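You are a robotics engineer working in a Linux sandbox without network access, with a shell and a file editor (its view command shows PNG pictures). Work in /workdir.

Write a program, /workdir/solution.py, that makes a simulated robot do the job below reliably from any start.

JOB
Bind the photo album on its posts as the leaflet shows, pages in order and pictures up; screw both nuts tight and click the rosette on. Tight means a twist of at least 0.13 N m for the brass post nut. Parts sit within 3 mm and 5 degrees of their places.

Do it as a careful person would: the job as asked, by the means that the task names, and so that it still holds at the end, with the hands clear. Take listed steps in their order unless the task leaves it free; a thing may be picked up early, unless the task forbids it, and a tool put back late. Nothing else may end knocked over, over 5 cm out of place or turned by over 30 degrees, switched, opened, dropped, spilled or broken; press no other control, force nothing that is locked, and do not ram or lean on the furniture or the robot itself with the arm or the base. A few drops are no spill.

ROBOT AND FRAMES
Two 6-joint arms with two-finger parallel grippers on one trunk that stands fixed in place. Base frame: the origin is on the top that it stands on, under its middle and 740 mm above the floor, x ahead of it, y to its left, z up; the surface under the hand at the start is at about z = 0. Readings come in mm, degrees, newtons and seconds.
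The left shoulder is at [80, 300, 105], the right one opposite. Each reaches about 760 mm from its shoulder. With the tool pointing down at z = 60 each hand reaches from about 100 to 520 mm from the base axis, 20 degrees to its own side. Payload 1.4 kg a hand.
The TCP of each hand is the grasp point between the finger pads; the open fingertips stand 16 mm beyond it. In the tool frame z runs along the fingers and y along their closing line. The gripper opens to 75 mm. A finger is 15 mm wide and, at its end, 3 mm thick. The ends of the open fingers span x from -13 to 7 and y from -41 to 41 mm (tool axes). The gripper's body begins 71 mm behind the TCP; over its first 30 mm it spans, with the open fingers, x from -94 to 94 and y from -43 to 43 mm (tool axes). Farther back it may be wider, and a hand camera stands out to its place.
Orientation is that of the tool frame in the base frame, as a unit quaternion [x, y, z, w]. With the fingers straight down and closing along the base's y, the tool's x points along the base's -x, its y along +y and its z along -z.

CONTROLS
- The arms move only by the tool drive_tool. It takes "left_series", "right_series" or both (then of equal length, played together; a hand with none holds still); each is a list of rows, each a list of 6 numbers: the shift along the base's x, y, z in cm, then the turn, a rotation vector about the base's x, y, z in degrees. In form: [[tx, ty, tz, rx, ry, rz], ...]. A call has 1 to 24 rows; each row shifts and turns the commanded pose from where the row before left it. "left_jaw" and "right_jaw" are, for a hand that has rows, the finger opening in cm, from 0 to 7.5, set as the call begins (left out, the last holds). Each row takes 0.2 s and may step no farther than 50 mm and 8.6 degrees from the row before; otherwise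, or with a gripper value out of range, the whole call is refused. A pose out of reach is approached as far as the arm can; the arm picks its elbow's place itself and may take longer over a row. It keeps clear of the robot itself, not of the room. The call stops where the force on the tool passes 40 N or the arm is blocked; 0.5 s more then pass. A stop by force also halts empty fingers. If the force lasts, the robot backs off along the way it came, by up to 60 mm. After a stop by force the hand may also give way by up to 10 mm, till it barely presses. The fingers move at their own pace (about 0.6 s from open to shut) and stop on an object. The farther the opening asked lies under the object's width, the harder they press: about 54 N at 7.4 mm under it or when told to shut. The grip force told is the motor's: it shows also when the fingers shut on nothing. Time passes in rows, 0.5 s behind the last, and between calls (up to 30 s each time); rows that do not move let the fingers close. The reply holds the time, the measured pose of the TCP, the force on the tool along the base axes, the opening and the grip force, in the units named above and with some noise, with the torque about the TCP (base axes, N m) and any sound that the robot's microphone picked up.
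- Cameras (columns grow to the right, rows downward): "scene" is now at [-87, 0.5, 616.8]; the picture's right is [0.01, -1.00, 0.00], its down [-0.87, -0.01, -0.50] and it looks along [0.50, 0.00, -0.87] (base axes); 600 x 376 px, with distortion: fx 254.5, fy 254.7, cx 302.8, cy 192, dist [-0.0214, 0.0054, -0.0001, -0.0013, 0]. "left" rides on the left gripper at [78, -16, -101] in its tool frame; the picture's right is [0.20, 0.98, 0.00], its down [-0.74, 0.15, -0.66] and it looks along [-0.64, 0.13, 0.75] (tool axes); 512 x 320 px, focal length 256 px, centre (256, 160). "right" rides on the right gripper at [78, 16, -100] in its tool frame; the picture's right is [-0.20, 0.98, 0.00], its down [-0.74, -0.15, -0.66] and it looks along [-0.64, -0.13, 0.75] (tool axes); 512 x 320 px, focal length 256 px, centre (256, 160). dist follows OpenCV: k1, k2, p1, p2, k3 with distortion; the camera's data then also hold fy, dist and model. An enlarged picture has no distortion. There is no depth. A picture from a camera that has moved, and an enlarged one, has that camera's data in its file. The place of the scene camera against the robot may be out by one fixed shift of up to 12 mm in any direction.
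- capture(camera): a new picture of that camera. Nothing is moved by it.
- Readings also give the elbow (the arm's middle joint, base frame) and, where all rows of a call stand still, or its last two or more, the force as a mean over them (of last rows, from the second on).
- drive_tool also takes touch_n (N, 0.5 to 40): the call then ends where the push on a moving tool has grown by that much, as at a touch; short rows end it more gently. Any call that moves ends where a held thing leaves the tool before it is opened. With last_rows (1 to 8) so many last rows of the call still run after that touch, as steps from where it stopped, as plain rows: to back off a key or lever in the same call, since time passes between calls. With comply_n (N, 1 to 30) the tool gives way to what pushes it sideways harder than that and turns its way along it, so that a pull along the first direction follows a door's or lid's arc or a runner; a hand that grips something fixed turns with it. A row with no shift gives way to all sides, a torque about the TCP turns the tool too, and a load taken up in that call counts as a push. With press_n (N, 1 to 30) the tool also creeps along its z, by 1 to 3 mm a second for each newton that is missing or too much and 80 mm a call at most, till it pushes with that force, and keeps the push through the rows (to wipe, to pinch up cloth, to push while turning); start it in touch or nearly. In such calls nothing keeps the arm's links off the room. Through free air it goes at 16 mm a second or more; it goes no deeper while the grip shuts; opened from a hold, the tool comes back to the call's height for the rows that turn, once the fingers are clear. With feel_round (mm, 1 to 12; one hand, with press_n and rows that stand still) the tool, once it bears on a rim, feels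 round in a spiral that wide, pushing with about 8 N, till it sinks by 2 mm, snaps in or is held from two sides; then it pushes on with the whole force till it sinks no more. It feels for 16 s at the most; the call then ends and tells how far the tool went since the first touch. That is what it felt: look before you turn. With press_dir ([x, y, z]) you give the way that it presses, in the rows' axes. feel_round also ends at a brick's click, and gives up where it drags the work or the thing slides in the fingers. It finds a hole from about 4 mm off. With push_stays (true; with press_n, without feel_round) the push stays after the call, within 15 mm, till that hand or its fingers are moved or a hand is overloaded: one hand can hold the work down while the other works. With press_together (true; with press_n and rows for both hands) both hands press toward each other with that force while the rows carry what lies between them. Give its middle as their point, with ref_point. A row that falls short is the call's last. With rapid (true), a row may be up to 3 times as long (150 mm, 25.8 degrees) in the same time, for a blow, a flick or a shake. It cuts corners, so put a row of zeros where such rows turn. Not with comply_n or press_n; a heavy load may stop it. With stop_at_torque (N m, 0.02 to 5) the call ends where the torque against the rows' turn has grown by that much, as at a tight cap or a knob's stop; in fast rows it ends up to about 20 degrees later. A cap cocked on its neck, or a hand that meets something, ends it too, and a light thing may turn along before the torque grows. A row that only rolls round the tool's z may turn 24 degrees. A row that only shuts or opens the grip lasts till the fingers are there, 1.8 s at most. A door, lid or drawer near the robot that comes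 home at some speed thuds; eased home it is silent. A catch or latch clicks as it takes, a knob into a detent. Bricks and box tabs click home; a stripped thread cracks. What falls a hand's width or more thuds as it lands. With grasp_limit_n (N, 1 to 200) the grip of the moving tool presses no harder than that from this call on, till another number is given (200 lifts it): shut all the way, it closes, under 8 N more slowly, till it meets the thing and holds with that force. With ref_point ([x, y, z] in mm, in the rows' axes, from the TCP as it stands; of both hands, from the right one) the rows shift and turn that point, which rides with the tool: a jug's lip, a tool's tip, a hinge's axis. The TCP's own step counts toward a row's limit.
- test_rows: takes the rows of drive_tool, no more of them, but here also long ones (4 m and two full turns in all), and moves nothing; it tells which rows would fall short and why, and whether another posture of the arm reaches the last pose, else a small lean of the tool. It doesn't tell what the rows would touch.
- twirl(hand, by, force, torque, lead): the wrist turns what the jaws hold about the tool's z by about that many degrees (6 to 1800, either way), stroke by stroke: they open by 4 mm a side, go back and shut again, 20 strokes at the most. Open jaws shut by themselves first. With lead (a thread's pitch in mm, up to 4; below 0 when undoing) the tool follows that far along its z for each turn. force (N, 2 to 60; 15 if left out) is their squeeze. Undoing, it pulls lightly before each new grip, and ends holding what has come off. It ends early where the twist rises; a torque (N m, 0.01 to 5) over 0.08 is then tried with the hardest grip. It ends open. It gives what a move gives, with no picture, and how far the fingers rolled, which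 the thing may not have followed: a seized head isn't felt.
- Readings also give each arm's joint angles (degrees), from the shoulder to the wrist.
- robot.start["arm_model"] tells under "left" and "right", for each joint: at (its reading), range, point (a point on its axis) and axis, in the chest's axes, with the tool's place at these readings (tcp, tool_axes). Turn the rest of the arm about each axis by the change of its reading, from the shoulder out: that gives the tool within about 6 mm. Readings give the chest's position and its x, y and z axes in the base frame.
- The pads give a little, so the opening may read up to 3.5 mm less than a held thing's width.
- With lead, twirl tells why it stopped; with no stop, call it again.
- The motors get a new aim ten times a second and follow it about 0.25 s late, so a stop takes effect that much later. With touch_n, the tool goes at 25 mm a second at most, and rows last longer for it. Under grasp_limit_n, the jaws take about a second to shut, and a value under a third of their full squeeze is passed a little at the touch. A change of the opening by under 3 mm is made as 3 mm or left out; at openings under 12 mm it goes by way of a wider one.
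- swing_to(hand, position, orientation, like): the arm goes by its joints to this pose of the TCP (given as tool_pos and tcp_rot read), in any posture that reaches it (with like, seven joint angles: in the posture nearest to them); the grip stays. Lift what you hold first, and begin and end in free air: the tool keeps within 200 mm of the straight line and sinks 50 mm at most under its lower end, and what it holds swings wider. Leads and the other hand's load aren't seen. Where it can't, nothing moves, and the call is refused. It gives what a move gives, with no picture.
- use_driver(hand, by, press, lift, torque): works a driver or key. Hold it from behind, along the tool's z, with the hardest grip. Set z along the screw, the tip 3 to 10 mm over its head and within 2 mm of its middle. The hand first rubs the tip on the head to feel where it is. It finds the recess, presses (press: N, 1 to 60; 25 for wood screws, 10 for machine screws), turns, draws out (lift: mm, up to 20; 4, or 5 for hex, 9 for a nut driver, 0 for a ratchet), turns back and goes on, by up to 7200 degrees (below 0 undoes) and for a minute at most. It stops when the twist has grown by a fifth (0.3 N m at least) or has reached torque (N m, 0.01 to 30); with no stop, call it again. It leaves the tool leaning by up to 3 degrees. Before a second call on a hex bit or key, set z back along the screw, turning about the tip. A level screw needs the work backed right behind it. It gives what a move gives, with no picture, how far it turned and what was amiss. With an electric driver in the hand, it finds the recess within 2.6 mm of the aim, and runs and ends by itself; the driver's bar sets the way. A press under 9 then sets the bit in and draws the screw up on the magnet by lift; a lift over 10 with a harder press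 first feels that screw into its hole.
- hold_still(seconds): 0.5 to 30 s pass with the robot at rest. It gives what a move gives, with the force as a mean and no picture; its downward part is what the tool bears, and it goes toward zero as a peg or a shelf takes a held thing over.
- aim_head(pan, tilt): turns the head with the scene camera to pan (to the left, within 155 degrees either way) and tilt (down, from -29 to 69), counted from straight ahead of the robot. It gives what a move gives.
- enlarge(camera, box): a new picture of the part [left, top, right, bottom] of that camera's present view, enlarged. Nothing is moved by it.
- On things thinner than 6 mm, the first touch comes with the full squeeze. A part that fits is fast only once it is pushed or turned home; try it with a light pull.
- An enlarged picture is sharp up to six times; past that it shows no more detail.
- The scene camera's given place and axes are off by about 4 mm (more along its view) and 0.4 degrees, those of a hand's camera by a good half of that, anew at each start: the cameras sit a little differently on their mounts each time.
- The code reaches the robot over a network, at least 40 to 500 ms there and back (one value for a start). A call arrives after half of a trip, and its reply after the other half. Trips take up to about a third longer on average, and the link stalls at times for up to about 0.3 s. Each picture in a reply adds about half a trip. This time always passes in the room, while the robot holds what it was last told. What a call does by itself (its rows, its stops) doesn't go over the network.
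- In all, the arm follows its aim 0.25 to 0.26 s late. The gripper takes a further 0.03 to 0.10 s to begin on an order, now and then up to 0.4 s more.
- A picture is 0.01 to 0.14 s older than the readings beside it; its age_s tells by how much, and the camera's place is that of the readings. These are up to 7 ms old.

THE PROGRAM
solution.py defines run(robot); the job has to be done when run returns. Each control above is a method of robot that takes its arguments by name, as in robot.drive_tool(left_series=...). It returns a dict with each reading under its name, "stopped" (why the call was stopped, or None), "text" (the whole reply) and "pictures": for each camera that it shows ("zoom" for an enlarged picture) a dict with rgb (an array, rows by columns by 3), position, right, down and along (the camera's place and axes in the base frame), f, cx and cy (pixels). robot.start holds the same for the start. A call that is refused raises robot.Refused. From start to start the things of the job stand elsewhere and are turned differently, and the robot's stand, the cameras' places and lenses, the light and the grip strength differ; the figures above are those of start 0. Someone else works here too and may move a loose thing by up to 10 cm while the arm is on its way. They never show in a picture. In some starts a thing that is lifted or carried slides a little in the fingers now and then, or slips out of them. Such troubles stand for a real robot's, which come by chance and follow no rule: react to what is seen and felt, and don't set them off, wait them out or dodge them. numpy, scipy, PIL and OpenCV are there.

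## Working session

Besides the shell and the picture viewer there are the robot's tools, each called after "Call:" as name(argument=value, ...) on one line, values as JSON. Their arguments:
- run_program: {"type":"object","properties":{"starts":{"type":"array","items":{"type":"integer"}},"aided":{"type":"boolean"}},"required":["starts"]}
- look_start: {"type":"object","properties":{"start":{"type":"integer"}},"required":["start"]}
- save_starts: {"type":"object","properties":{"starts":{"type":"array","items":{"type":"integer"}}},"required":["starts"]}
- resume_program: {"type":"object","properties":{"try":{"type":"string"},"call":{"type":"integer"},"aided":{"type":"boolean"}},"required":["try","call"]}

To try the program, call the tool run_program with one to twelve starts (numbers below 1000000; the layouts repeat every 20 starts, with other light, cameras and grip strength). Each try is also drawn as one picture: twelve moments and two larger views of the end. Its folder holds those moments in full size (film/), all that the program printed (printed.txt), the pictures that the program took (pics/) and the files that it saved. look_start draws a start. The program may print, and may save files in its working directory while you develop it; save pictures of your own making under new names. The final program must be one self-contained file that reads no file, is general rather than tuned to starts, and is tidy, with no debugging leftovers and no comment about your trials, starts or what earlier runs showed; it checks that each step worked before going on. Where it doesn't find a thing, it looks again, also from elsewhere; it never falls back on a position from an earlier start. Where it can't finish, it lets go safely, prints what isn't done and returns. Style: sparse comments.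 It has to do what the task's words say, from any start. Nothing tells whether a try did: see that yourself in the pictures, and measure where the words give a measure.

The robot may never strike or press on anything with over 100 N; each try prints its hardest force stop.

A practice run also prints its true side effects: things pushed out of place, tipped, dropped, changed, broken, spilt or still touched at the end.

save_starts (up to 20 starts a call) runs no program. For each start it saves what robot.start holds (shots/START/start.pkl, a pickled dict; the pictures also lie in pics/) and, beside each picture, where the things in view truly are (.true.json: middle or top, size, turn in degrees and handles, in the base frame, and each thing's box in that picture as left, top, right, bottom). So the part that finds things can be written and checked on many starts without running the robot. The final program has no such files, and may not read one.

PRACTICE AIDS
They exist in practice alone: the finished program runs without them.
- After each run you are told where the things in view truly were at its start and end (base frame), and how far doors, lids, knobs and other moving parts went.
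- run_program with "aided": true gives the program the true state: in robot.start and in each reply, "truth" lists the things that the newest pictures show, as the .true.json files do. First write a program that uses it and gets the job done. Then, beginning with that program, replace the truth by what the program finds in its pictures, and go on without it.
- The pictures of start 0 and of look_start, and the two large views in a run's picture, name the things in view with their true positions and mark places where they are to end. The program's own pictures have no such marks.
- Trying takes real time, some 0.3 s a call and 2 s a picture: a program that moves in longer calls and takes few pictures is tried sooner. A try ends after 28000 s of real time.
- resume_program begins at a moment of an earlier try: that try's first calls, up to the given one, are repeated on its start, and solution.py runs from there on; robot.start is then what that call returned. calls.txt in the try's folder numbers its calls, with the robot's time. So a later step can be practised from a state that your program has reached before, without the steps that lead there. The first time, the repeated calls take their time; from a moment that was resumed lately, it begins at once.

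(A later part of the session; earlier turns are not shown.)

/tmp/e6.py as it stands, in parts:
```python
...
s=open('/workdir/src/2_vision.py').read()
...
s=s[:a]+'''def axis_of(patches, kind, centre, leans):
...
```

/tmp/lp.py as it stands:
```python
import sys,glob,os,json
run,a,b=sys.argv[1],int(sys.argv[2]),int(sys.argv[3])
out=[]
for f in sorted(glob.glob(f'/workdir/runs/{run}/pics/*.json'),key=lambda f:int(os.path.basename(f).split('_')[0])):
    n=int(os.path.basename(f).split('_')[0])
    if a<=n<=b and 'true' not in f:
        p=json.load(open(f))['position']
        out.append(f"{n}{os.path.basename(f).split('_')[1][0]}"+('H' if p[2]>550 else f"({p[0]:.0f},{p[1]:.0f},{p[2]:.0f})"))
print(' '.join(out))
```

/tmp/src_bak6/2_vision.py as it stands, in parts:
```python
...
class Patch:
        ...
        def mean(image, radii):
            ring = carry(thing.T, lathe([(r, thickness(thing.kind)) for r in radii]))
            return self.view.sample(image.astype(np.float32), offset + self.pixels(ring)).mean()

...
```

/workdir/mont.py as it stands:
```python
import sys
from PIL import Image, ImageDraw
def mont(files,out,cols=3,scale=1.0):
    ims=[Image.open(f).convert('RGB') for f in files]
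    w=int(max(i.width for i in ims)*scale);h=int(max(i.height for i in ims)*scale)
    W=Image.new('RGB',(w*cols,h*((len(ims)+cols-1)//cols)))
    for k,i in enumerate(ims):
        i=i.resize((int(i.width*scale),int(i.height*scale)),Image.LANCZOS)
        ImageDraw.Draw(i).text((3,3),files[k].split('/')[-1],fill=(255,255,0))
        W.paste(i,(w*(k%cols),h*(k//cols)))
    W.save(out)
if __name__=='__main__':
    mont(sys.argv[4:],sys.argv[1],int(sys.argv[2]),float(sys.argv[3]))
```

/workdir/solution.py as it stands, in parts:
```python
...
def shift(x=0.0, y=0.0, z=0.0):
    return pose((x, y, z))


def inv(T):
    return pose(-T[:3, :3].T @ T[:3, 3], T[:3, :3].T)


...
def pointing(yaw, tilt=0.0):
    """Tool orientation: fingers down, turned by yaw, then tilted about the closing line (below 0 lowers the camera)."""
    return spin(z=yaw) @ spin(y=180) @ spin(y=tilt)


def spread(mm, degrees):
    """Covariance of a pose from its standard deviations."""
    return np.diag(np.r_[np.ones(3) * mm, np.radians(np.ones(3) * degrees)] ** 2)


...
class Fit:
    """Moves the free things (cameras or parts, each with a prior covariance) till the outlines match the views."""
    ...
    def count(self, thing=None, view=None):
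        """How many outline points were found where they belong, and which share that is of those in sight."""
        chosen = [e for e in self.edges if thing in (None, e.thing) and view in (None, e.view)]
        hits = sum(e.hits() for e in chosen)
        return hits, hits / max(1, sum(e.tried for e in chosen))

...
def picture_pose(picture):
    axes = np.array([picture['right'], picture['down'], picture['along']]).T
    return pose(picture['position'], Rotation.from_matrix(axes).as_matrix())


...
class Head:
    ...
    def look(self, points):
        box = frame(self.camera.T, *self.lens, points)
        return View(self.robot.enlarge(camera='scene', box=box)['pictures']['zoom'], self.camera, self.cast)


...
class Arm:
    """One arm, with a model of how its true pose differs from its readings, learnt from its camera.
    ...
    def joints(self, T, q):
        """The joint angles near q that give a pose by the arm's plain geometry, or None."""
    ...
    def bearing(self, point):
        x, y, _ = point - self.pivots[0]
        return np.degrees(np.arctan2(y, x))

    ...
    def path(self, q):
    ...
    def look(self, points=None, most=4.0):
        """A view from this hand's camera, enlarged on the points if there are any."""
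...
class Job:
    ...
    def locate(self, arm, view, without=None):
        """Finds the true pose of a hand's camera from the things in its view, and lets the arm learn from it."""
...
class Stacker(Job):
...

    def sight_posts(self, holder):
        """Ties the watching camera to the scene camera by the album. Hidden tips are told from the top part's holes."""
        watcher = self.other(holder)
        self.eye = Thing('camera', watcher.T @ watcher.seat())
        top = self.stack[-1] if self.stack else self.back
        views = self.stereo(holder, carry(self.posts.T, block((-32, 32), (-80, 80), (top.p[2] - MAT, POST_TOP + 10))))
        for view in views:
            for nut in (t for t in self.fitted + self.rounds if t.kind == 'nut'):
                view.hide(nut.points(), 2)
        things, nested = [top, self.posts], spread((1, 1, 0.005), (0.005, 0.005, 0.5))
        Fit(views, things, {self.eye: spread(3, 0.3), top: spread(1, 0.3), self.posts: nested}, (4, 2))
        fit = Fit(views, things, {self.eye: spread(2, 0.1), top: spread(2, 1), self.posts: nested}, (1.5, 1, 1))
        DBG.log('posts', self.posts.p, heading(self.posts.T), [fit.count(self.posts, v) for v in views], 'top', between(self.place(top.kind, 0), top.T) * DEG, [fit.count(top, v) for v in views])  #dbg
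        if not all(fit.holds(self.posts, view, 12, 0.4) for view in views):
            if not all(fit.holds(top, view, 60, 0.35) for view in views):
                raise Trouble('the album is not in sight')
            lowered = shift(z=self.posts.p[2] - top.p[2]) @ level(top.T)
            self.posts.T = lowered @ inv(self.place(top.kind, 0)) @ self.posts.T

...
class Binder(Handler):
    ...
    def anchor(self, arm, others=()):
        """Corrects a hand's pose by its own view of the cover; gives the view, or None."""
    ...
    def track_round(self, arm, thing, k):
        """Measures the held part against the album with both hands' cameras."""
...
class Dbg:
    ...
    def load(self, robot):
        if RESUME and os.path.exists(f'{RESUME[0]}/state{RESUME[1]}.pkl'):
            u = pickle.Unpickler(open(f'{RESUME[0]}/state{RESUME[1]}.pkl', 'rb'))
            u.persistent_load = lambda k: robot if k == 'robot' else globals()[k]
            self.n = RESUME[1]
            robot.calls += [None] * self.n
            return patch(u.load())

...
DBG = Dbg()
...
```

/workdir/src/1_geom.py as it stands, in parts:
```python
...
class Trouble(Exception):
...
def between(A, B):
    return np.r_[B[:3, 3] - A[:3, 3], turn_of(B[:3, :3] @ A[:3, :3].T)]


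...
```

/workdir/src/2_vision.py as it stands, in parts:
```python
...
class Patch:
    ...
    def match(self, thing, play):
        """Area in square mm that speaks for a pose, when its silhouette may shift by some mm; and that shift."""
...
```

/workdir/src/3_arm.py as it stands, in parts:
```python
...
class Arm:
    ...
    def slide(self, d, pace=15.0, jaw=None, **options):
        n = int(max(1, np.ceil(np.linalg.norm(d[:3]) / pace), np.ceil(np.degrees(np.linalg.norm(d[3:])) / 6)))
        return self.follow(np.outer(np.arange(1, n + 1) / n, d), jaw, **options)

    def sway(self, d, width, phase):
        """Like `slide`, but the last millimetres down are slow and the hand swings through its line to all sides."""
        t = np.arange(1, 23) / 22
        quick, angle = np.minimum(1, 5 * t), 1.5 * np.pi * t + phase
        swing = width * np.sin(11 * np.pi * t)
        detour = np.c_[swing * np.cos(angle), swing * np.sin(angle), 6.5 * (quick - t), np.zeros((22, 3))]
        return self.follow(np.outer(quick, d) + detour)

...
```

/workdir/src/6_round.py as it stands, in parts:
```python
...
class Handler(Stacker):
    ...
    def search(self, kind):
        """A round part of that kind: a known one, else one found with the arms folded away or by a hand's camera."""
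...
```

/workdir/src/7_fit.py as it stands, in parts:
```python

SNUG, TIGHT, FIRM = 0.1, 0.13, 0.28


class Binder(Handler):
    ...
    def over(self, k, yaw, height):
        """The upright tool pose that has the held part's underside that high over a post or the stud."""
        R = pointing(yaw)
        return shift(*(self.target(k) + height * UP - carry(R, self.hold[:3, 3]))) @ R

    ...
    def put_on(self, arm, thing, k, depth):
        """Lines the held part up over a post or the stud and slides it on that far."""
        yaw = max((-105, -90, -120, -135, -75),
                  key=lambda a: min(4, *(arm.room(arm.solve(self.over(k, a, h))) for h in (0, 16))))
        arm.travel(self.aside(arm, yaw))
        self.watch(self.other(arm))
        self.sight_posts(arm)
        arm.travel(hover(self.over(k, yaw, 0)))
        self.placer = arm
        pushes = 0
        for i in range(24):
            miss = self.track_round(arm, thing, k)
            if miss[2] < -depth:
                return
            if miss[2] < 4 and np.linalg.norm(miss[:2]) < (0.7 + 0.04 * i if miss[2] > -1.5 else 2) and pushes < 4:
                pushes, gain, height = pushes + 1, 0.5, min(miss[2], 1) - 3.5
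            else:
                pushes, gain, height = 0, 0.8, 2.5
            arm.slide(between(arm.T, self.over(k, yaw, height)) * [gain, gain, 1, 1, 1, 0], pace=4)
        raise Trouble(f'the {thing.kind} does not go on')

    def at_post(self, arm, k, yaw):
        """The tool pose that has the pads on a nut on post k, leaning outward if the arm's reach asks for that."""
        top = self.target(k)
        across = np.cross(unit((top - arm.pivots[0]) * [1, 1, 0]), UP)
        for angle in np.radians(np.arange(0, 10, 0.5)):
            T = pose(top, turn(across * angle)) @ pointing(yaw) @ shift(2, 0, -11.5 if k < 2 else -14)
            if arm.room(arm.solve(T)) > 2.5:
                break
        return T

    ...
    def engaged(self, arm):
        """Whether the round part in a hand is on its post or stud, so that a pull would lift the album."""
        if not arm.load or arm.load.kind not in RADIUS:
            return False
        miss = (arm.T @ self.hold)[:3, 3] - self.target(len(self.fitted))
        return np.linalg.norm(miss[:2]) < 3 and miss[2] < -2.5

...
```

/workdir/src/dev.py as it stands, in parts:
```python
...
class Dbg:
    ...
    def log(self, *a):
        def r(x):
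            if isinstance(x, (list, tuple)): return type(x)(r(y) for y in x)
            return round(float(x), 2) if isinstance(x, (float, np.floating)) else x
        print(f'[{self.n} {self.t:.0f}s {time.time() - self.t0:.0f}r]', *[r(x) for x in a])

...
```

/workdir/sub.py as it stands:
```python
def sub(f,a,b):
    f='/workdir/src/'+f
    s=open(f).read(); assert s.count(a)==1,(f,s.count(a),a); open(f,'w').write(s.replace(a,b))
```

```bash
cd /workdir; sed -n 150,206p src/4_job.py; grep -n "class Head" -A42 src/2_vision.py src/3_arm.py | cut -d- -f3- | cut -c1-130; grep -E "SAVED" runs/063_start180/log.txt | tail -5; python3 /tmp/lp.py 060_start180 985 1008;  cat replay.py | head -30
```

```text
                back.T = T
                return True
        return False

    def unslip(self, view, things):
        """The parts lie parallel, so a camera's fit can slip along them; this tries other places on that line."""
        first, found = view.camera.T, []
        for y in (0, 12, -12, 24, -24, 36, -36):
            view.camera.T = shift(*self.board[:3, 1] * y) @ first
            hits, share = Fit([view], things, {view.camera: spread(10, 3)}, (7, 3, 1.5)).count()
            found.append((hits, view.camera.T))
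            if share > 0.72 or hits < 60:
                break
        view.camera.T = max(found, key=lambda f: f[0])[1]

    def locate(self, arm, view, without=None):
        """Finds the true pose of a hand's camera from the things in its view, and lets the arm learn from it."""
        things = [t for t in self.landmarks() if t is not without]
        camera, guess = view.camera, view.camera.T
        for search in ([9, 13] if arm.views == 0 else [0, 4]):
            camera.T = guess
            if search:
                swing_camera(view, things, search)
            rough = search or arm.views < 4
            if rough:
                Fit([view], things, {camera: spread(10, 3)}, (10, 6, 3))
            if arm.views < 4:
                self.unslip(view, things)
            fit = Fit([view], things, {camera: spread(5, 1.5) if rough else spread(2, 0.5)})
            DBG.log('locate', arm.side, search, fit.count())  #dbg
            if fit.holds(hits=100, share=0.45 if arm.views else 0.62):
                arm.learn_camera(camera.T, fit.covariance(camera))
                return True
        camera.T = guess
        return False

    def calibrate(self, arm):
        self.other(arm).park()
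        views = []
        for x, y, yaw, tilt in ((0, 150, 90, -10), (-20, 90, 50, 0), (-60, 200, 10, -20),
                                (10, 130, 105, 5), (-90, 100, 60, -30), (40, 160, 90, -25)):
            y = arm.sign * np.clip(arm.sign * self.back.p[1] + y, 10, 400)
            T = shift(self.back.p[0] + x, y, 135) @ pointing(-arm.sign * yaw, tilt)
            for _ in range(4):
                if arm.room(arm.solve(T)) > 3:
                    arm.travel(T, 75)
                    view = arm.look()
                    if not views:
                        arm.cast[:] = colour_cast(view, *(self.back.p[:2, None] + [[-150, 180], [-270, 270]]))
                    self.locate(arm, view)
                    views.append(view)
                    break
                T = shift(-25, 0, -5) @ T
        if arm.views < 2:
            raise Trouble(f'the {arm.side} hand camera does not recognise the board')
        arm.learn_fingers(views)
        DBG.log('errors', arm.side, np.degrees(arm.errors[:6]), arm.errors[12:15], arm.errors[18:21], arm.errors[24:], 'cast', arm.cast)  #dbg
src/2_vision.py:462:class Head:
    """The scene camera. Once aimed it stays put, so one corrected pose serves for all its pictures."""

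    def __init__(self, robot):
        self.robot, self.cast = robot, np.zeros(2)

    def aim(self, pan, tilt):
        self.robot.aim_head(pan=pan, tilt=tilt)
        self.robot.hold_still(seconds=0.5)
        picture = self.robot.capture(camera='scene')['pictures']['scene']
        self.camera = Thing('camera', picture_pose(picture))
        self.lens = picture['f'], np.array([picture['cx'], picture['cy']]), np.array(picture['rgb'].shape[1::-1])

    def look(self, points):
        box = frame(self.camera.T, *self.lens, points)
        return View(self.robot.enlarge(camera='scene', box=box)['pictures']['zoom'], self.camera, self.cast)


def colour_cast(view, xs, ys):
    """Chroma of the grey mat, taken as the commonest nearly neutral colour in a region."""
    rgb, clear = view.plan(np.arange(*xs, 4.0), np.arange(*ys, 4.0), MAT)
    rgb = rgb[(clear > 0.99) & (rgb.mean(-1) > 60) & (rgb.max(-1) < 245)]
    colours, cast = chroma(rgb), np.zeros(2)
    for width in (0.15, 0.1, 0.06):
        near = np.linalg.norm(colours - cast, axis=1) < width
        if near.sum() > 50:
            cast = np.median(colours[near], axis=0)
    return cast
[765 920s 1609r] SAVED 765
[880 1106s 1988r] SAVED 880
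[892 1125s 2010r] SAVED 892
[900 1141s 2023r] SAVED 900
[943 1207s 2096r] SAVED 943
986r(254,-260,226) 987zH 988z(254,-260,226) 991z(383,220,197) 992z(254,-260,226) 994z(383,220,197) 995z(254,-260,226) 997z(381,220,187) 998z(254,-260,226) 1000z(380,218,186) 1001z(254,-260,226) 1003z(380,218,188) 1004z(254,-260,226) 1006z(380,218,189) 1007z(254,-260,226)
"""replay.py RUNDIR [upto] [old] [from=STATE_RUNDIR:N]"""
import sys,pickle,os,shutil
run=sys.argv[1];d=f'/workdir/runs/{run}'
src=open(d+'/solution.py' if 'old' in sys.argv else '/workdir/solution.py').read()
G={'__name__':'sol'};exec(compile(src,'solution.py','exec'),G)
old=pickle.load(open(d+'/rec.pkl','rb'))
nums=[int(a) for a in sys.argv[2:] if a.isdigit()]
fr=[a[5:] for a in sys.argv if a.startswith('from=')]
if fr:
    r,_,n=fr[0].rpartition(':');G['RESUME']=(f'/workdir/runs/{r or run}',int(n))
elif 'old' not in sys.argv: G['RESUME']=None
shutil.rmtree('/tmp/ov',ignore_errors=True);os.makedirs('/tmp/ov')
G['DBG'].draw='/tmp/ov'
class R:
    class Refused(Exception):pass
    def __getattr__(s,n): raise SystemExit('end of record')
G['_run'](G['Recorder'](R(),old,min([len(old)-1]+nums)))
```

```bash
cd /workdir; cat > /tmp/nutoff.py <<'EOF'
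import sys,pickle,os,shutil,json,glob
import numpy as np
from PIL import Image
G={'__name__':'sol'};exec(compile(open('/workdir/solution.py').read(),'solution.py','exec'),G)
globals().update({k:v for k,v in G.items() if not k.startswith('__')})
case=sys.argv[1]
run,state,first,last={'210':('062_start210','063_start210/state932',929,1005),'180':('060_start180','063_start180/state765',986,1065)}[case]
files=sorted([f for f in glob.glob(f'/workdir/runs/{run}/pics/*.png') if first<=int(os.path.basename(f).split('_')[0])<=last],key=lambda f:int(os.path.basename(f).split('_')[0]))
def pic(f):
    p=json.load(open(f[:-3]+'json'));p['rgb']=np.array(Image.open(f).convert('RGB'));return p
class R:
    def nxt(s,camera):
        f=files.pop(0);DBG.n=int(os.path.basename(f).split('_')[0]);p=pic(f)
        return {'pictures':{camera:p,'zoom':p}}
    def capture(s,camera): return s.nxt(camera)
    def enlarge(s,camera,box): return s.nxt(camera)
u=pickle.Unpickler(open(f'/workdir/runs/{state}.pkl','rb'));robot=R()
u.persistent_load=lambda k: robot if k=='robot' else G[k]
job=u.load();L,Rr=job.arms
shutil.rmtree('/tmp/ov',ignore_errors=True);os.makedirs('/tmp/ov');DBG.draw='/tmp/ov'
def put(arm,f):
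    arm.reading=picture_pose(pic(f))@inv(arm.mount)
    arm.q=arm.joints(arm.reading,np.radians([arm.bearing(arm.reading[:3,3])*arm.axes[0,2],15,100,60,90,0]))
Arm.rest=lambda s:None
Rr.gap=75;Rr.fix=np.eye(4);put(Rr,files[0]);job.locate(Rr,Rr.look())
T=L.T;L.reading=shift(350,600,100)@pointing(-105)
job.sight_posts(L);L.fix=np.eye(4)
nut=L.load
put(L,files[0]);keep=list(files);own=job.anchor(L);files[:]=keep
best=[]
for dx in (-6,-3,0,3,6):
  for dz in (-3,0,3):
    nut.T=L.T@shift(dx,0,dz)@job.hold;f=Fit([own],[nut],{nut:spread(2,.5)},(4,2,1));best.append((f.count()[0],inv(L.T)@nut.T))
job.hold=max(best,key=lambda b:b[0])[1]
if hasattr(job,'sight_post') and 'plain' not in sys.argv:
    keep=list(files);job.sight_post(L,1);files[:]=keep
for i in range(int(sys.argv[2])):
    if not files: break
    put(L,files[0])
    try: job.track_round(L,nut,1)
    except Trouble as t: print(t)
EOF
OMP_NUM_THREADS=1 python3 /tmp/nutoff.py 210 24 | grep -vE "anchor|cam " | sed -e 's/  */ /g' -e 's/track \[[^]]*\]//' -e 's/lean.*//' | cut -c1-170; cp -r /tmp/ov /tmp/ov210; python3 mont.py /tmp/m.png 2 0.7 /tmp/ov/0931.png /tmp/ov/0930.png /tmp/ov/0959.png /tmp/ov/0960.png /tmp/ov/0983.png /tmp/ov/0984.png
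```

```text
[929 0s 0r] locate right 0 (64, 0.57)
[929 0s 0r] locate right 4 (70, 0.61)
[931 0s 0r] posts [345.23 287.7 9. ] 0.15 [(13, 0.93), (15, 0.94)] top [-0.1 -0.48 40.41 -0.21 0.74 0.08] [(270, 0.91), (323, 0.95)]
[935 0s 1r]  (35, 0.44) (51, 0.63) in hand [-2.71 0.29 9.96] miss [ 0.72 -2.01 14.44] 
[938 0s 1r]  (42, 0.53) (30, 0.4) in hand [-2.59 0.33 9.56] miss [-3.2 -1.18 2.81] 
[942 0s 2r]  (42, 0.53) (30, 0.41) in hand [-2.42 0.41 9.48] miss [-1.95 0.33 2.3 ] 
[945 0s 2r]  (39, 0.49) (32, 0.43) in hand [-2.41 0.38 9.38] miss [0.89 0.48 3.31] 
[948 0s 2r]  (38, 0.47) (32, 0.43) in hand [-2.26 0.38 9.19] miss [1.51 0.95 2.99] 
[951 0s 2r]  (42, 0.53) (29, 0.39) in hand [-2.21 0.41 9.15] miss [0.59 1.4 1.82] 
[954 0s 2r]  (44, 0.55) (30, 0.4) in hand [-2.27 0.39 9.2 ] miss [0.57 0.68 1.96] 
[957 0s 2r]  (42, 0.53) (28, 0.4) in hand [-2.13 0.39 9.07] miss [-0.87 0.95 0.09] 
[960 0s 3r]  (45, 0.57) (30, 0.42) in hand [-2.21 0.44 9.17] miss [-0.7 0.8 0.24] 
[963 0s 3r]  (42, 0.53) (30, 0.41) in hand [-2.08 0.45 8.95] miss [1.05 0.46 1.89] 
[966 0s 3r]  (39, 0.49) (31, 0.41) in hand [-2.13 0.47 9.03] miss [ 0.53 -0.31 2.72] 
[969 0s 3r]  (42, 0.53) (29, 0.43) in hand [-1.93 0.41 8.78] miss [-1.05 -0.21 0.31] 
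[972 0s 3r]  (39, 0.49) (31, 0.44) in hand [-1.85 0.41 8.63] miss [-0.76 0.09 0.23] 
[975 0s 3r]  (41, 0.52) (30, 0.43) in hand [-1.98 0.41 8.28] miss [-0.76 0.37 0.19] 
[978 0s 4r]  (42, 0.55) (29, 0.41) in hand [-2.08 0.33 6.77] miss [-0.5 0.93 0.28] 
[981 0s 4r]  (42, 0.54) (22, 0.31) in hand [-1.94 0.29 6.65] miss [-0.27 1.47 0.42] 
[984 0s 5r]  (43, 0.57) (23, 0.34) in hand [-1.75 0.26 6.39] miss [ 1.17 1.69 -2.43] 
[987 0s 5r]  (42, 0.53) (21, 0.32) in hand [-1.97 0.25 6.66] miss [ 1.04 1.47 -1.42] 
[990 0s 5r]  (43, 0.54) (20, 0.29) in hand [-1.99 0.28 6.66] miss [-0.66 -1.44 0.72] 
[993 0s 6r]  (40, 0.51) (22, 0.29) in hand [-2. 0.33 6.66] miss [-0.93 -3.73 3.21] 
[996 0s 7r]  (40, 0.51) (22, 0.3) in hand [-1.97 0.4 6.68] miss [-1.14 -2.7 2.65] 
[999 0s 7r]  (38, 0.49) (22, 0.29) in hand [-1.99 0.31 6.57] miss [-0.35 -0.39 2.69] 
[1002 0s 8r]  (41, 0.53) (18, 0.26) in hand [-1.95 0.18 6.66] miss [-0.16 0.26 0.68] 
[1005 0s 9r]  (40, 0.52) (17, 0.24) in hand [-1.9 0.18 6.53] miss [-0.06 0.56 0.56] Traceback (most recent call last):
  File "/tmp/nutoff.py", line 40, in <module>
    try: job.track_round(L,nut,1)
         ~~~~~~~~~~~~~~~^^^^^^^^^
  File "solution.py", line 1784, in track_round
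    own, point = self.anchor(arm), self.target(k)
                 ~~~~~~~~~~~^^^^^
  File "solution.py", line 1753, in anchor
    view = arm.look(np.vstack([around(cover, 3), carry(arm.T, block((-25, 25), (-25, 25), (0, 25)))]))
  File "solution.py", line 956, in look
    picture = self.robot.enlarge(camera=self.side, box=box)['pictures']['zoom']
              ~~~~~~~~~~~~~~~~~~^^^^^^^^^^^^^^^^^^^^^^^^^^^
  File "/tmp/nutoff.py", line 16, in enlarge
    def enlarge(s,camera,box): return s.nxt(camera)
                                      ~~~~~^^^^^^^^
  File "/tmp/nutoff.py", line 13, in nxt
    f=files.pop(0);DBG.n=int(os.path.basename(f).split('_')[0]);p=pic(f)
IndexError: pop from empty list
```

View /tmp/m.png

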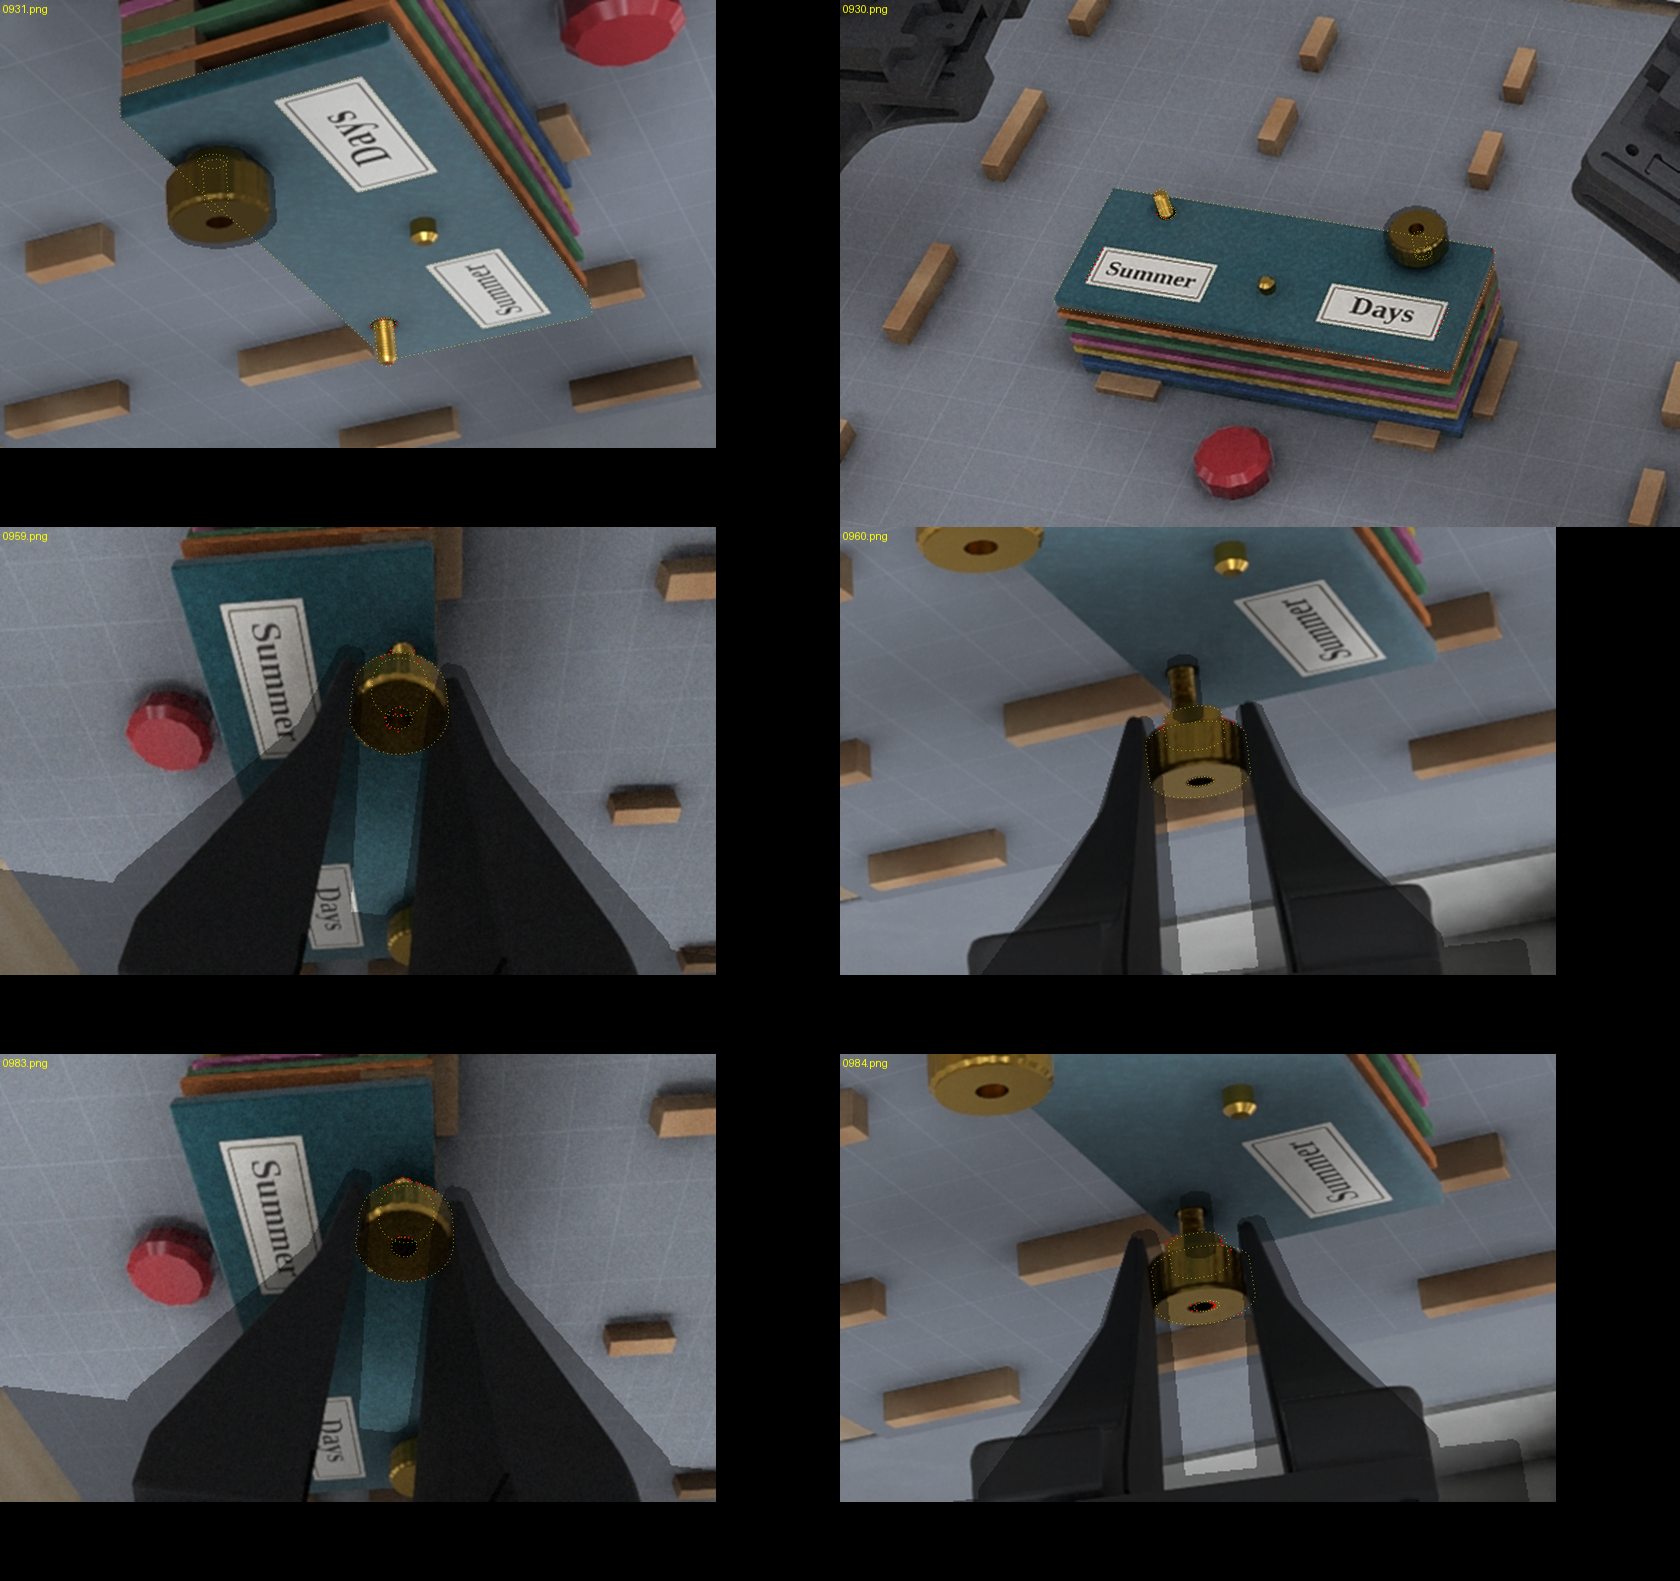

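```bash
cd /workdir; cat > /tmp/puton.py <<'EOF'
import re,glob,sys,numpy as np
seqs=[]
for f in sorted(sum((glob.glob(f'/workdir/runs/{p}_*/log.txt') for p in sys.argv[1:]),[])):
    cur=[];prev=None
    for l in open(f):
        m=re.match(r'\[(\d+) .*track .*in hand \[([^]]*)\] miss \[([^]]*)\]',l)
        if m:
            n=int(m[1]);miss=np.array(m[3].split(),float);h=np.array(m[2].split(),float)
            if prev is not None and n-prev>12: seqs.append((f,cur));cur=[]
            cur.append(np.r_[miss,h[2],n]);prev=n
    if cur: seqs.append((f,cur))
nuts=[(f,np.array(c)) for f,c in seqs if c[-1][2]<-5 or len(c)>20]
ros=[(f,np.array(c)) for f,c in seqs if not(c[-1][2]<-5 or len(c)>20)]
for name,S in (('nut',nuts),('other',ros)):
    print(name,len(S),'lengths',np.bincount([len(c) for f,c in S]))
caught=[];went=[]
for f,c in nuts:
    for a,b in zip(c[:-1],c[1:]):
        if -0.6<b[2]<0.6: caught.append(b[:2])
        if a[2]>-1 and b[2]<-1.5: went.append(np.r_[a[:3],b[:3]])
caught=np.array(caught);went=np.array(went)
np.set_printoptions(precision=2,suppress=True,linewidth=170)
print('caught',len(caught),'mean',caught.mean(0),'r',np.percentile(np.linalg.norm(caught,axis=1),[5,25,50,75,95]))
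print('went',len(went),'after mean',went[:,3:].mean(0),'sd',went[:,3:].std(0))
print('final',np.mean([c[-1][:3] for f,c in nuts],0),np.std([c[-1][:3] for f,c in nuts],0))
for f,c in sorted(nuts,key=lambda s:-len(s[1]))[:4]:
    print(f.split('/')[-2],int(c[0][4]),' '.join(f'({x:.1f},{y:.1f},{z:.1f})' for x,y,z,h,n in c[1:]),'slid %.1f'%(c[0][3]-c[-1][3]))
EOF
python3 /tmp/puton.py 052 053 056 059 063
```

```text
nut 114 lengths [ 0  0  0  0 12 27 27 14  4  7  6  5  2  1  1  2  1  0  0  1  2  0  1  0
  0  0  0  0  0  0  0  1]
other 34 lengths [0 0 0 3 4 9 5 1 6 3 1 0 1 0 0 1]
caught 73 mean [-0.39  0.27] r [0.49 0.82 1.14 1.39 2.93]
went 99 after mean [ 0.    0.12 -2.78] sd [0.5  0.73 0.98]
final [ 0.1   0.13 -5.47] [1.05 0.81 4.36]
052_start98 774 (-1.2,0.6,3.7) (-1.2,-2.4,-1.3) (-0.6,-0.5,0.9) (-1.2,-2.6,-1.4) (-0.9,-0.7,0.8) (0.3,-1.2,2.1) (1.0,-0.2,2.7) (-0.0,0.1,3.3) (-1.4,-2.0,-2.4) (0.4,-2.4,-1.0) (-0.1,-1.7,1.1) (-0.4,-0.2,1.8) (-0.3,1.0,0.4) (-1.0,1.2,-4.3) (-1.0,1.4,-4.2) (-1.1,1.5,-4.3) (-0.8,1.6,-4.5) (-0.8,1.7,-4.5) (-0.8,-0.3,-4.1) (0.4,-0.8,-4.3) (0.6,-0.6,-4.3) (0.6,-0.4,-4.3) (0.8,0.1,-4.4) (1.4,2.0,-3.7) (1.4,2.2,-3.3) (-0.4,-3.3,-1.8) (-0.8,-2.4,1.1) (0.2,0.0,6.8) (-3.8,-0.8,14.1) (-9.8,-3.7,40.1) slid 3.8
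052_start80 986 (-2.6,-0.7,2.7) (-0.1,-1.5,3.0) (-0.3,-0.1,2.0) (-1.2,0.5,-0.4) (-1.9,-1.8,-3.6) (1.6,-1.9,2.3) (1.8,-2.0,2.4) (1.5,-0.9,3.0) (0.2,3.1,4.3) (0.4,2.8,4.2) (0.1,0.3,2.5) (-0.8,0.1,-0.5) (-0.8,0.3,-0.6) (-0.7,0.7,-0.7) (0.4,2.3,-2.1) (0.7,1.8,-2.0) (0.9,0.8,-2.6) (1.3,0.9,-2.3) (2.7,3.0,-10.0) (2.2,2.3,-10.3) (2.2,3.0,-10.4) slid -4.2
053_start112 857 (2.5,-2.7,17.2) (-0.9,0.5,0.1) (0.2,0.3,2.4) (0.4,0.1,-0.9) (0.4,0.2,-1.0) (0.6,0.8,-1.1) (0.9,1.2,-1.0) (-0.7,-2.1,0.2) (0.0,-1.2,0.6) (-0.7,0.0,2.7) (-0.8,1.2,-0.4) (0.6,-0.2,0.5) (-0.0,0.2,-1.0) (0.2,0.3,-1.1) (0.4,1.0,-1.0) (0.9,1.0,-2.7) (0.0,-0.6,-5.3) (-0.1,-0.5,-5.4) (0.2,-0.8,-5.0) slid -2.3
056_start127 752 (-2.5,1.9,2.0) (-0.8,0.5,2.6) (-0.8,-0.1,2.6) (-0.6,-0.3,2.7) (0.8,-1.0,-0.4) (0.9,-1.0,-0.3) (-0.0,-0.2,1.3) (0.0,1.4,-1.1) (1.1,0.3,3.2) (0.1,0.2,2.7) (-0.8,0.9,-0.8) (-0.3,-1.2,0.5) (-0.0,-1.4,2.1) (0.0,-0.9,2.8) (-1.4,0.6,-0.7) (-0.5,0.4,-0.2) (-0.1,0.5,-0.8) (0.1,-1.0,-3.1) (0.8,-1.7,-9.9) slid -2.8
```

```bash
cd /workdir; python3 - <<'EOF'
from sub import sub
s=open('src/7_fit.py').read()
a=s.index("        self.placer = arm\n        pushes = 0")
b=s.index("    def at_post(")
new='''        self.placer, aim, catches = arm, np.inf, 0
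        for i in range(25):
            miss = self.track_round(arm, thing, k)
            off, z, lag = np.linalg.norm(miss[:2]), miss[2], max(0, arm.T[2, 3] - aim)
            caught, on, last = lag > 2, z < -ENTERED, i == 24 or catches > 7
            DBG.log('   lag', lag, 'CAUGHT' * int(caught))  #dbg
            if z < -depth or (on and last):
                return
            if last:
                break
            push = on or (z < 4 and off < (2 if z < 1 else 0.7 + 0.04 * i))
            goal, gain = self.over(k, yaw, min(z, 1) - 3.5 - caught if push else 2.5), 0.5 if push else 0.8
            d = between(arm.T, goal) * [gain, gain, 1, 1, 1, 0] + np.r_[0, 0, lag * caught, 0, 0, 0]
            aim, catches = goal[2, 3] if push else np.inf, catches + caught
            if push and caught:
                arm.sway(d, 1.8, catches)
            else:
                arm.slide(d, pace=4)
        raise Trouble(f'the {thing.kind} does not go on')

'''
open('src/7_fit.py','w').write(s[:a]+new+s[b:])
sub('7_fit.py','''"""Lines the held part up over a post or the stud and slides it on that far."""''','''"""Lines the held part up over a post or the stud and slides it on that far; where it catches, it sways.
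        Once it has entered it is not lifted again, as the album would come along."""''')
sub('7_fit.py',"SNUG, TIGHT, FIRM = 0.1, 0.13, 0.28","SNUG, TIGHT, FIRM = 0.1, 0.13, 0.28\nENTERED = 1.8")
sub('7_fit.py',"return np.linalg.norm(miss[:2]) < 3 and miss[2] < -2.5","return np.linalg.norm(miss[:2]) < 4 and miss[2] < -ENTERED")
EOF
awk '$1>=990' runs/062_start203/calls.txt | awk '{printf "%s:%s ", $1,substr($4,1,2)}'; echo; python3 /tmp/lp.py 062_start203 1060 1300
```

```text
990:dr 991:dr 992:dr 993:en 994:te 995:dr 996:dr 997:ho 998:ca 999:en 1000:en 1001:te 1002:dr 1003:en 1004:en 1005:dr 1006:en 1007:en 1008:dr 1009:en 1010:en 1011:dr 1012:en 1013:en 1014:dr 1015:en 1016:en 1017:dr 1018:en 1019:en 1020:dr 1021:en 1022:en 1023:dr 1024:en 1025:en 1026:dr 1027:en 1028:en 1029:dr 1030:en 1031:en 1032:dr 1033:dr 1034:dr 1035:dr 1036:dr 1037:dr 1038:dr 1039:dr 1040:dr 1041:dr 1042:dr 1043:dr 1044:dr 1045:dr 1046:en 1047:ho 1048:ho 1049:dr 1050:dr 1051:dr 1052:dr 1053:dr 1054:dr 1055:dr 1056:ho 1057:ca 1058:en 1059:en 1060:en 1061:dr 1062:en 1063:dr 1064:dr 1065:dr 1066:dr 1067:dr 1068:dr 1069:dr 1070:dr 1071:dr 1072:dr 1073:dr 1074:dr 1075:dr 1076:dr 1077:dr 1078:dr 1079:dr 1080:dr 1081:en 1082:ho 1083:ho 1084:dr 1085:dr 1086:dr 1087:dr 1088:dr 1089:dr 1090:dr 1091:ho 1092:ca 1093:en 1094:en 1095:en 1096:dr 1097:en 1098:dr 1099:dr 1100:dr 1101:ho 1102:ho 1103:dr 1104:dr 1105:dr 1106:dr 1107:dr 1108:dr 1109:dr 1110:ho 1111:ca 1112:en 1113:en 1114:en 1115:dr 1116:en 1117:dr 1118:dr 1119:dr 1120:dr 1121:dr 1122:dr 1123:dr 1124:dr 1125:dr 1126:dr 1127:dr 1128:dr 1129:dr 1130:en 1131:ho 1132:ho 1133:dr 1134:dr 1135:dr 1136:dr 
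1060r(233,-251,226) 1061zH 1062z(233,-251,226) 1065z(347,161,194) 1066z(233,-251,226) 1068z(342,164,179) 1069z(233,-251,226) 1071z(341,164,181) 1072z(233,-251,226) 1074z(340,163,181) 1075z(233,-251,226) 1077z(341,162,176) 1078z(233,-251,226) 1080z(341,162,178) 1081z(233,-251,226) 1083z(341,163,180) 1084z(233,-250,226) 1086z(341,164,178) 1087z(233,-250,226) 1089z(341,164,175) 1090z(233,-250,226) 1092z(341,164,173) 1093z(233,-250,226) 1108z(233,-250,226) 1120r(232,-251,226) 1121zH 1122z(232,-251,226) 1123z(232,-251,226) 1125z(336,163,196) 1144z(232,-251,226) 1155r(232,-252,225) 1156zH 1157z(232,-252,225) 1158z(232,-252,225) 1160z(339,162,194) 1175r(234,-250,224) 1176zH 1177z(234,-250,224) 1178z(234,-250,224) 1180z(343,162,194) 1194z(234,-250,224)
```

```bash
cd /workdir; P=runs/062_start203/pics; python3 mont.py /tmp/m.png 4 0.62 $(for n in 1092 1093 1108 1123 1125 1144 1158 1160 1176 1178 1180 1194; do echo $P/${n}_zoom.png; done)
```

```text
(no output)
```

View /tmp/m.png

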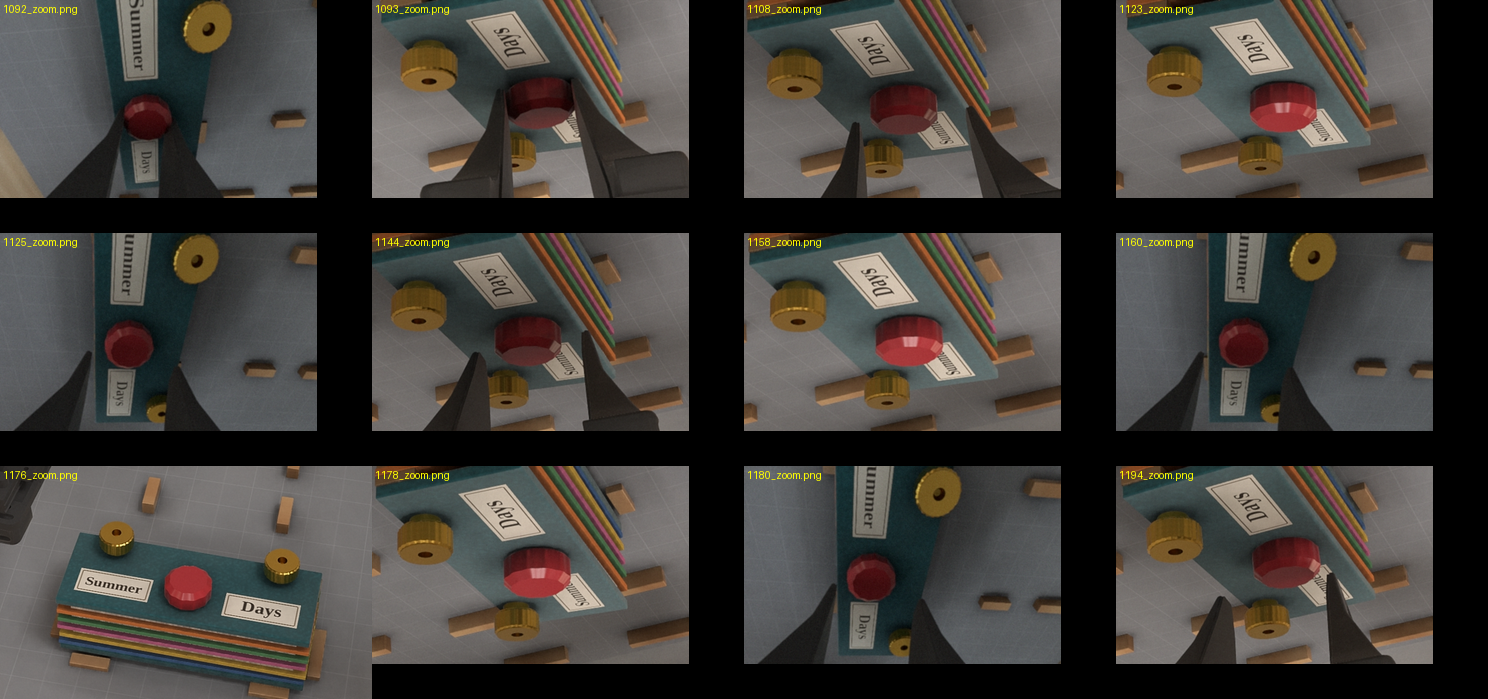

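```bash
cd /workdir; cat > /tmp/press.py <<'EOF'
import re,glob,sys,numpy as np
out=[]
for f in sorted(sum((glob.glob(f'/workdir/runs/{p}_*/log.txt') for p in sys.argv[1:]),[])):
    L=open(f).read().split('\n');P=[];snap=False;early=False
    for l in L:
        m=re.search(r'\] press \[([^]]*)\] \S+ \[([^]]*)\]',l)
        if m: P.append((float(m[1].split()[2]),float(m[2].split()[2])))
        if 'snap' in l: snap=True; early=early or (not P)
        m=re.search(r'\] depth \[([^]]*)\]',l)
        if m and P:
            out.append(f"{f.split('/')[-2][:3]}_{f.split('start')[1].split('/')[0]}:n{len(P)},F{max(p[1] for p in P):.0f},{'S' if snap else '-'}{'e' if early else ''},{-float(m[1].split()[2]):.1f}");P=[];snap=early=False
print(' '.join(out))
EOF
python3 /tmp/press.py 05 050 051 052 053 056 059 063
cat > solution.py <<'EOF'
def run(robot):
    def ros():
        r = robot.capture(camera='right')
        return [(t['centre'], t['tilt']) for t in r['truth'] if 'rosette' in t['name']]
    print(robot.start.get('heard'), ros())
    for i in range(16):
        r = robot.drive_tool(left_series=[[0, 0, -0.2, 0, 0, 0], [0] * 6, [0] * 6])
        print(i, r['left_tool_pos'], r['left_force'], r['left_finger_gap'], r.get('heard'), r['stopped'], ros())
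        if r['stopped'] or r['left_force'][2] > 38:
            break
EOF
```

```text
050_78:n4,F17,S,7.1 051_78:n4,F14,S,7.7 052_81:n10,F26,S,6.2 052_82:n4,F18,S,7.1 052_84:n4,F16,S,6.8 052_85:n5,F14,S,6.7 052_87:n5,F20,S,6.1 052_89:n5,F19,S,7.0 052_90:n5,F21,S,5.5 052_97:n5,F17,S,6.1 052_98:n6,F18,S,6.6 053_100:n3,F11,S,5.8 053_103:n4,F15,S,6.0 053_106:n3,F16,S,5.9 053_108:n4,F15,S,5.8 053_109:n4,F18,S,5.8 053_111:n5,F17,S,6.1 053_112:n13,F36,-,2.9 053_112:n14,F37,-,2.2 053_113:n4,F14,S,5.9 053_114:n4,F17,S,5.9 053_115:n3,F12,S,5.8 053_116:n5,F16,S,5.9 053_119:n3,F16,S,5.9 056_120:n7,F21,S,5.9 056_121:n5,F18,S,5.8 056_122:n5,F14,S,5.8 056_124:n6,F18,S,6.0 056_125:n5,F15,S,5.8 056_127:n5,F15,S,5.8 056_130:n3,F15,S,5.6 056_131:n4,F17,S,5.9 056_132:n5,F18,S,5.8 056_134:n6,F19,S,5.7 056_137:n5,F14,S,5.8 056_138:n4,F15,S,5.8 059_146:n4,F15,S,5.7 059_150:n4,F18,S,5.8 059_153:n6,F17,S,5.8 059_154:n4,F17,S,5.7 059_160:n5,F15,S,5.8 059_164:n6,F16,S,5.7 059_171:n4,F15,S,5.9 059_174:n5,F18,S,5.7 059_177:n6,F20,S,5.8 059_178:n5,F21,S,5.8 063_180:n5,F17,S,5.7 063_203:n6,F15,S,5.6 063_210:n2,F11,S,5.7
```

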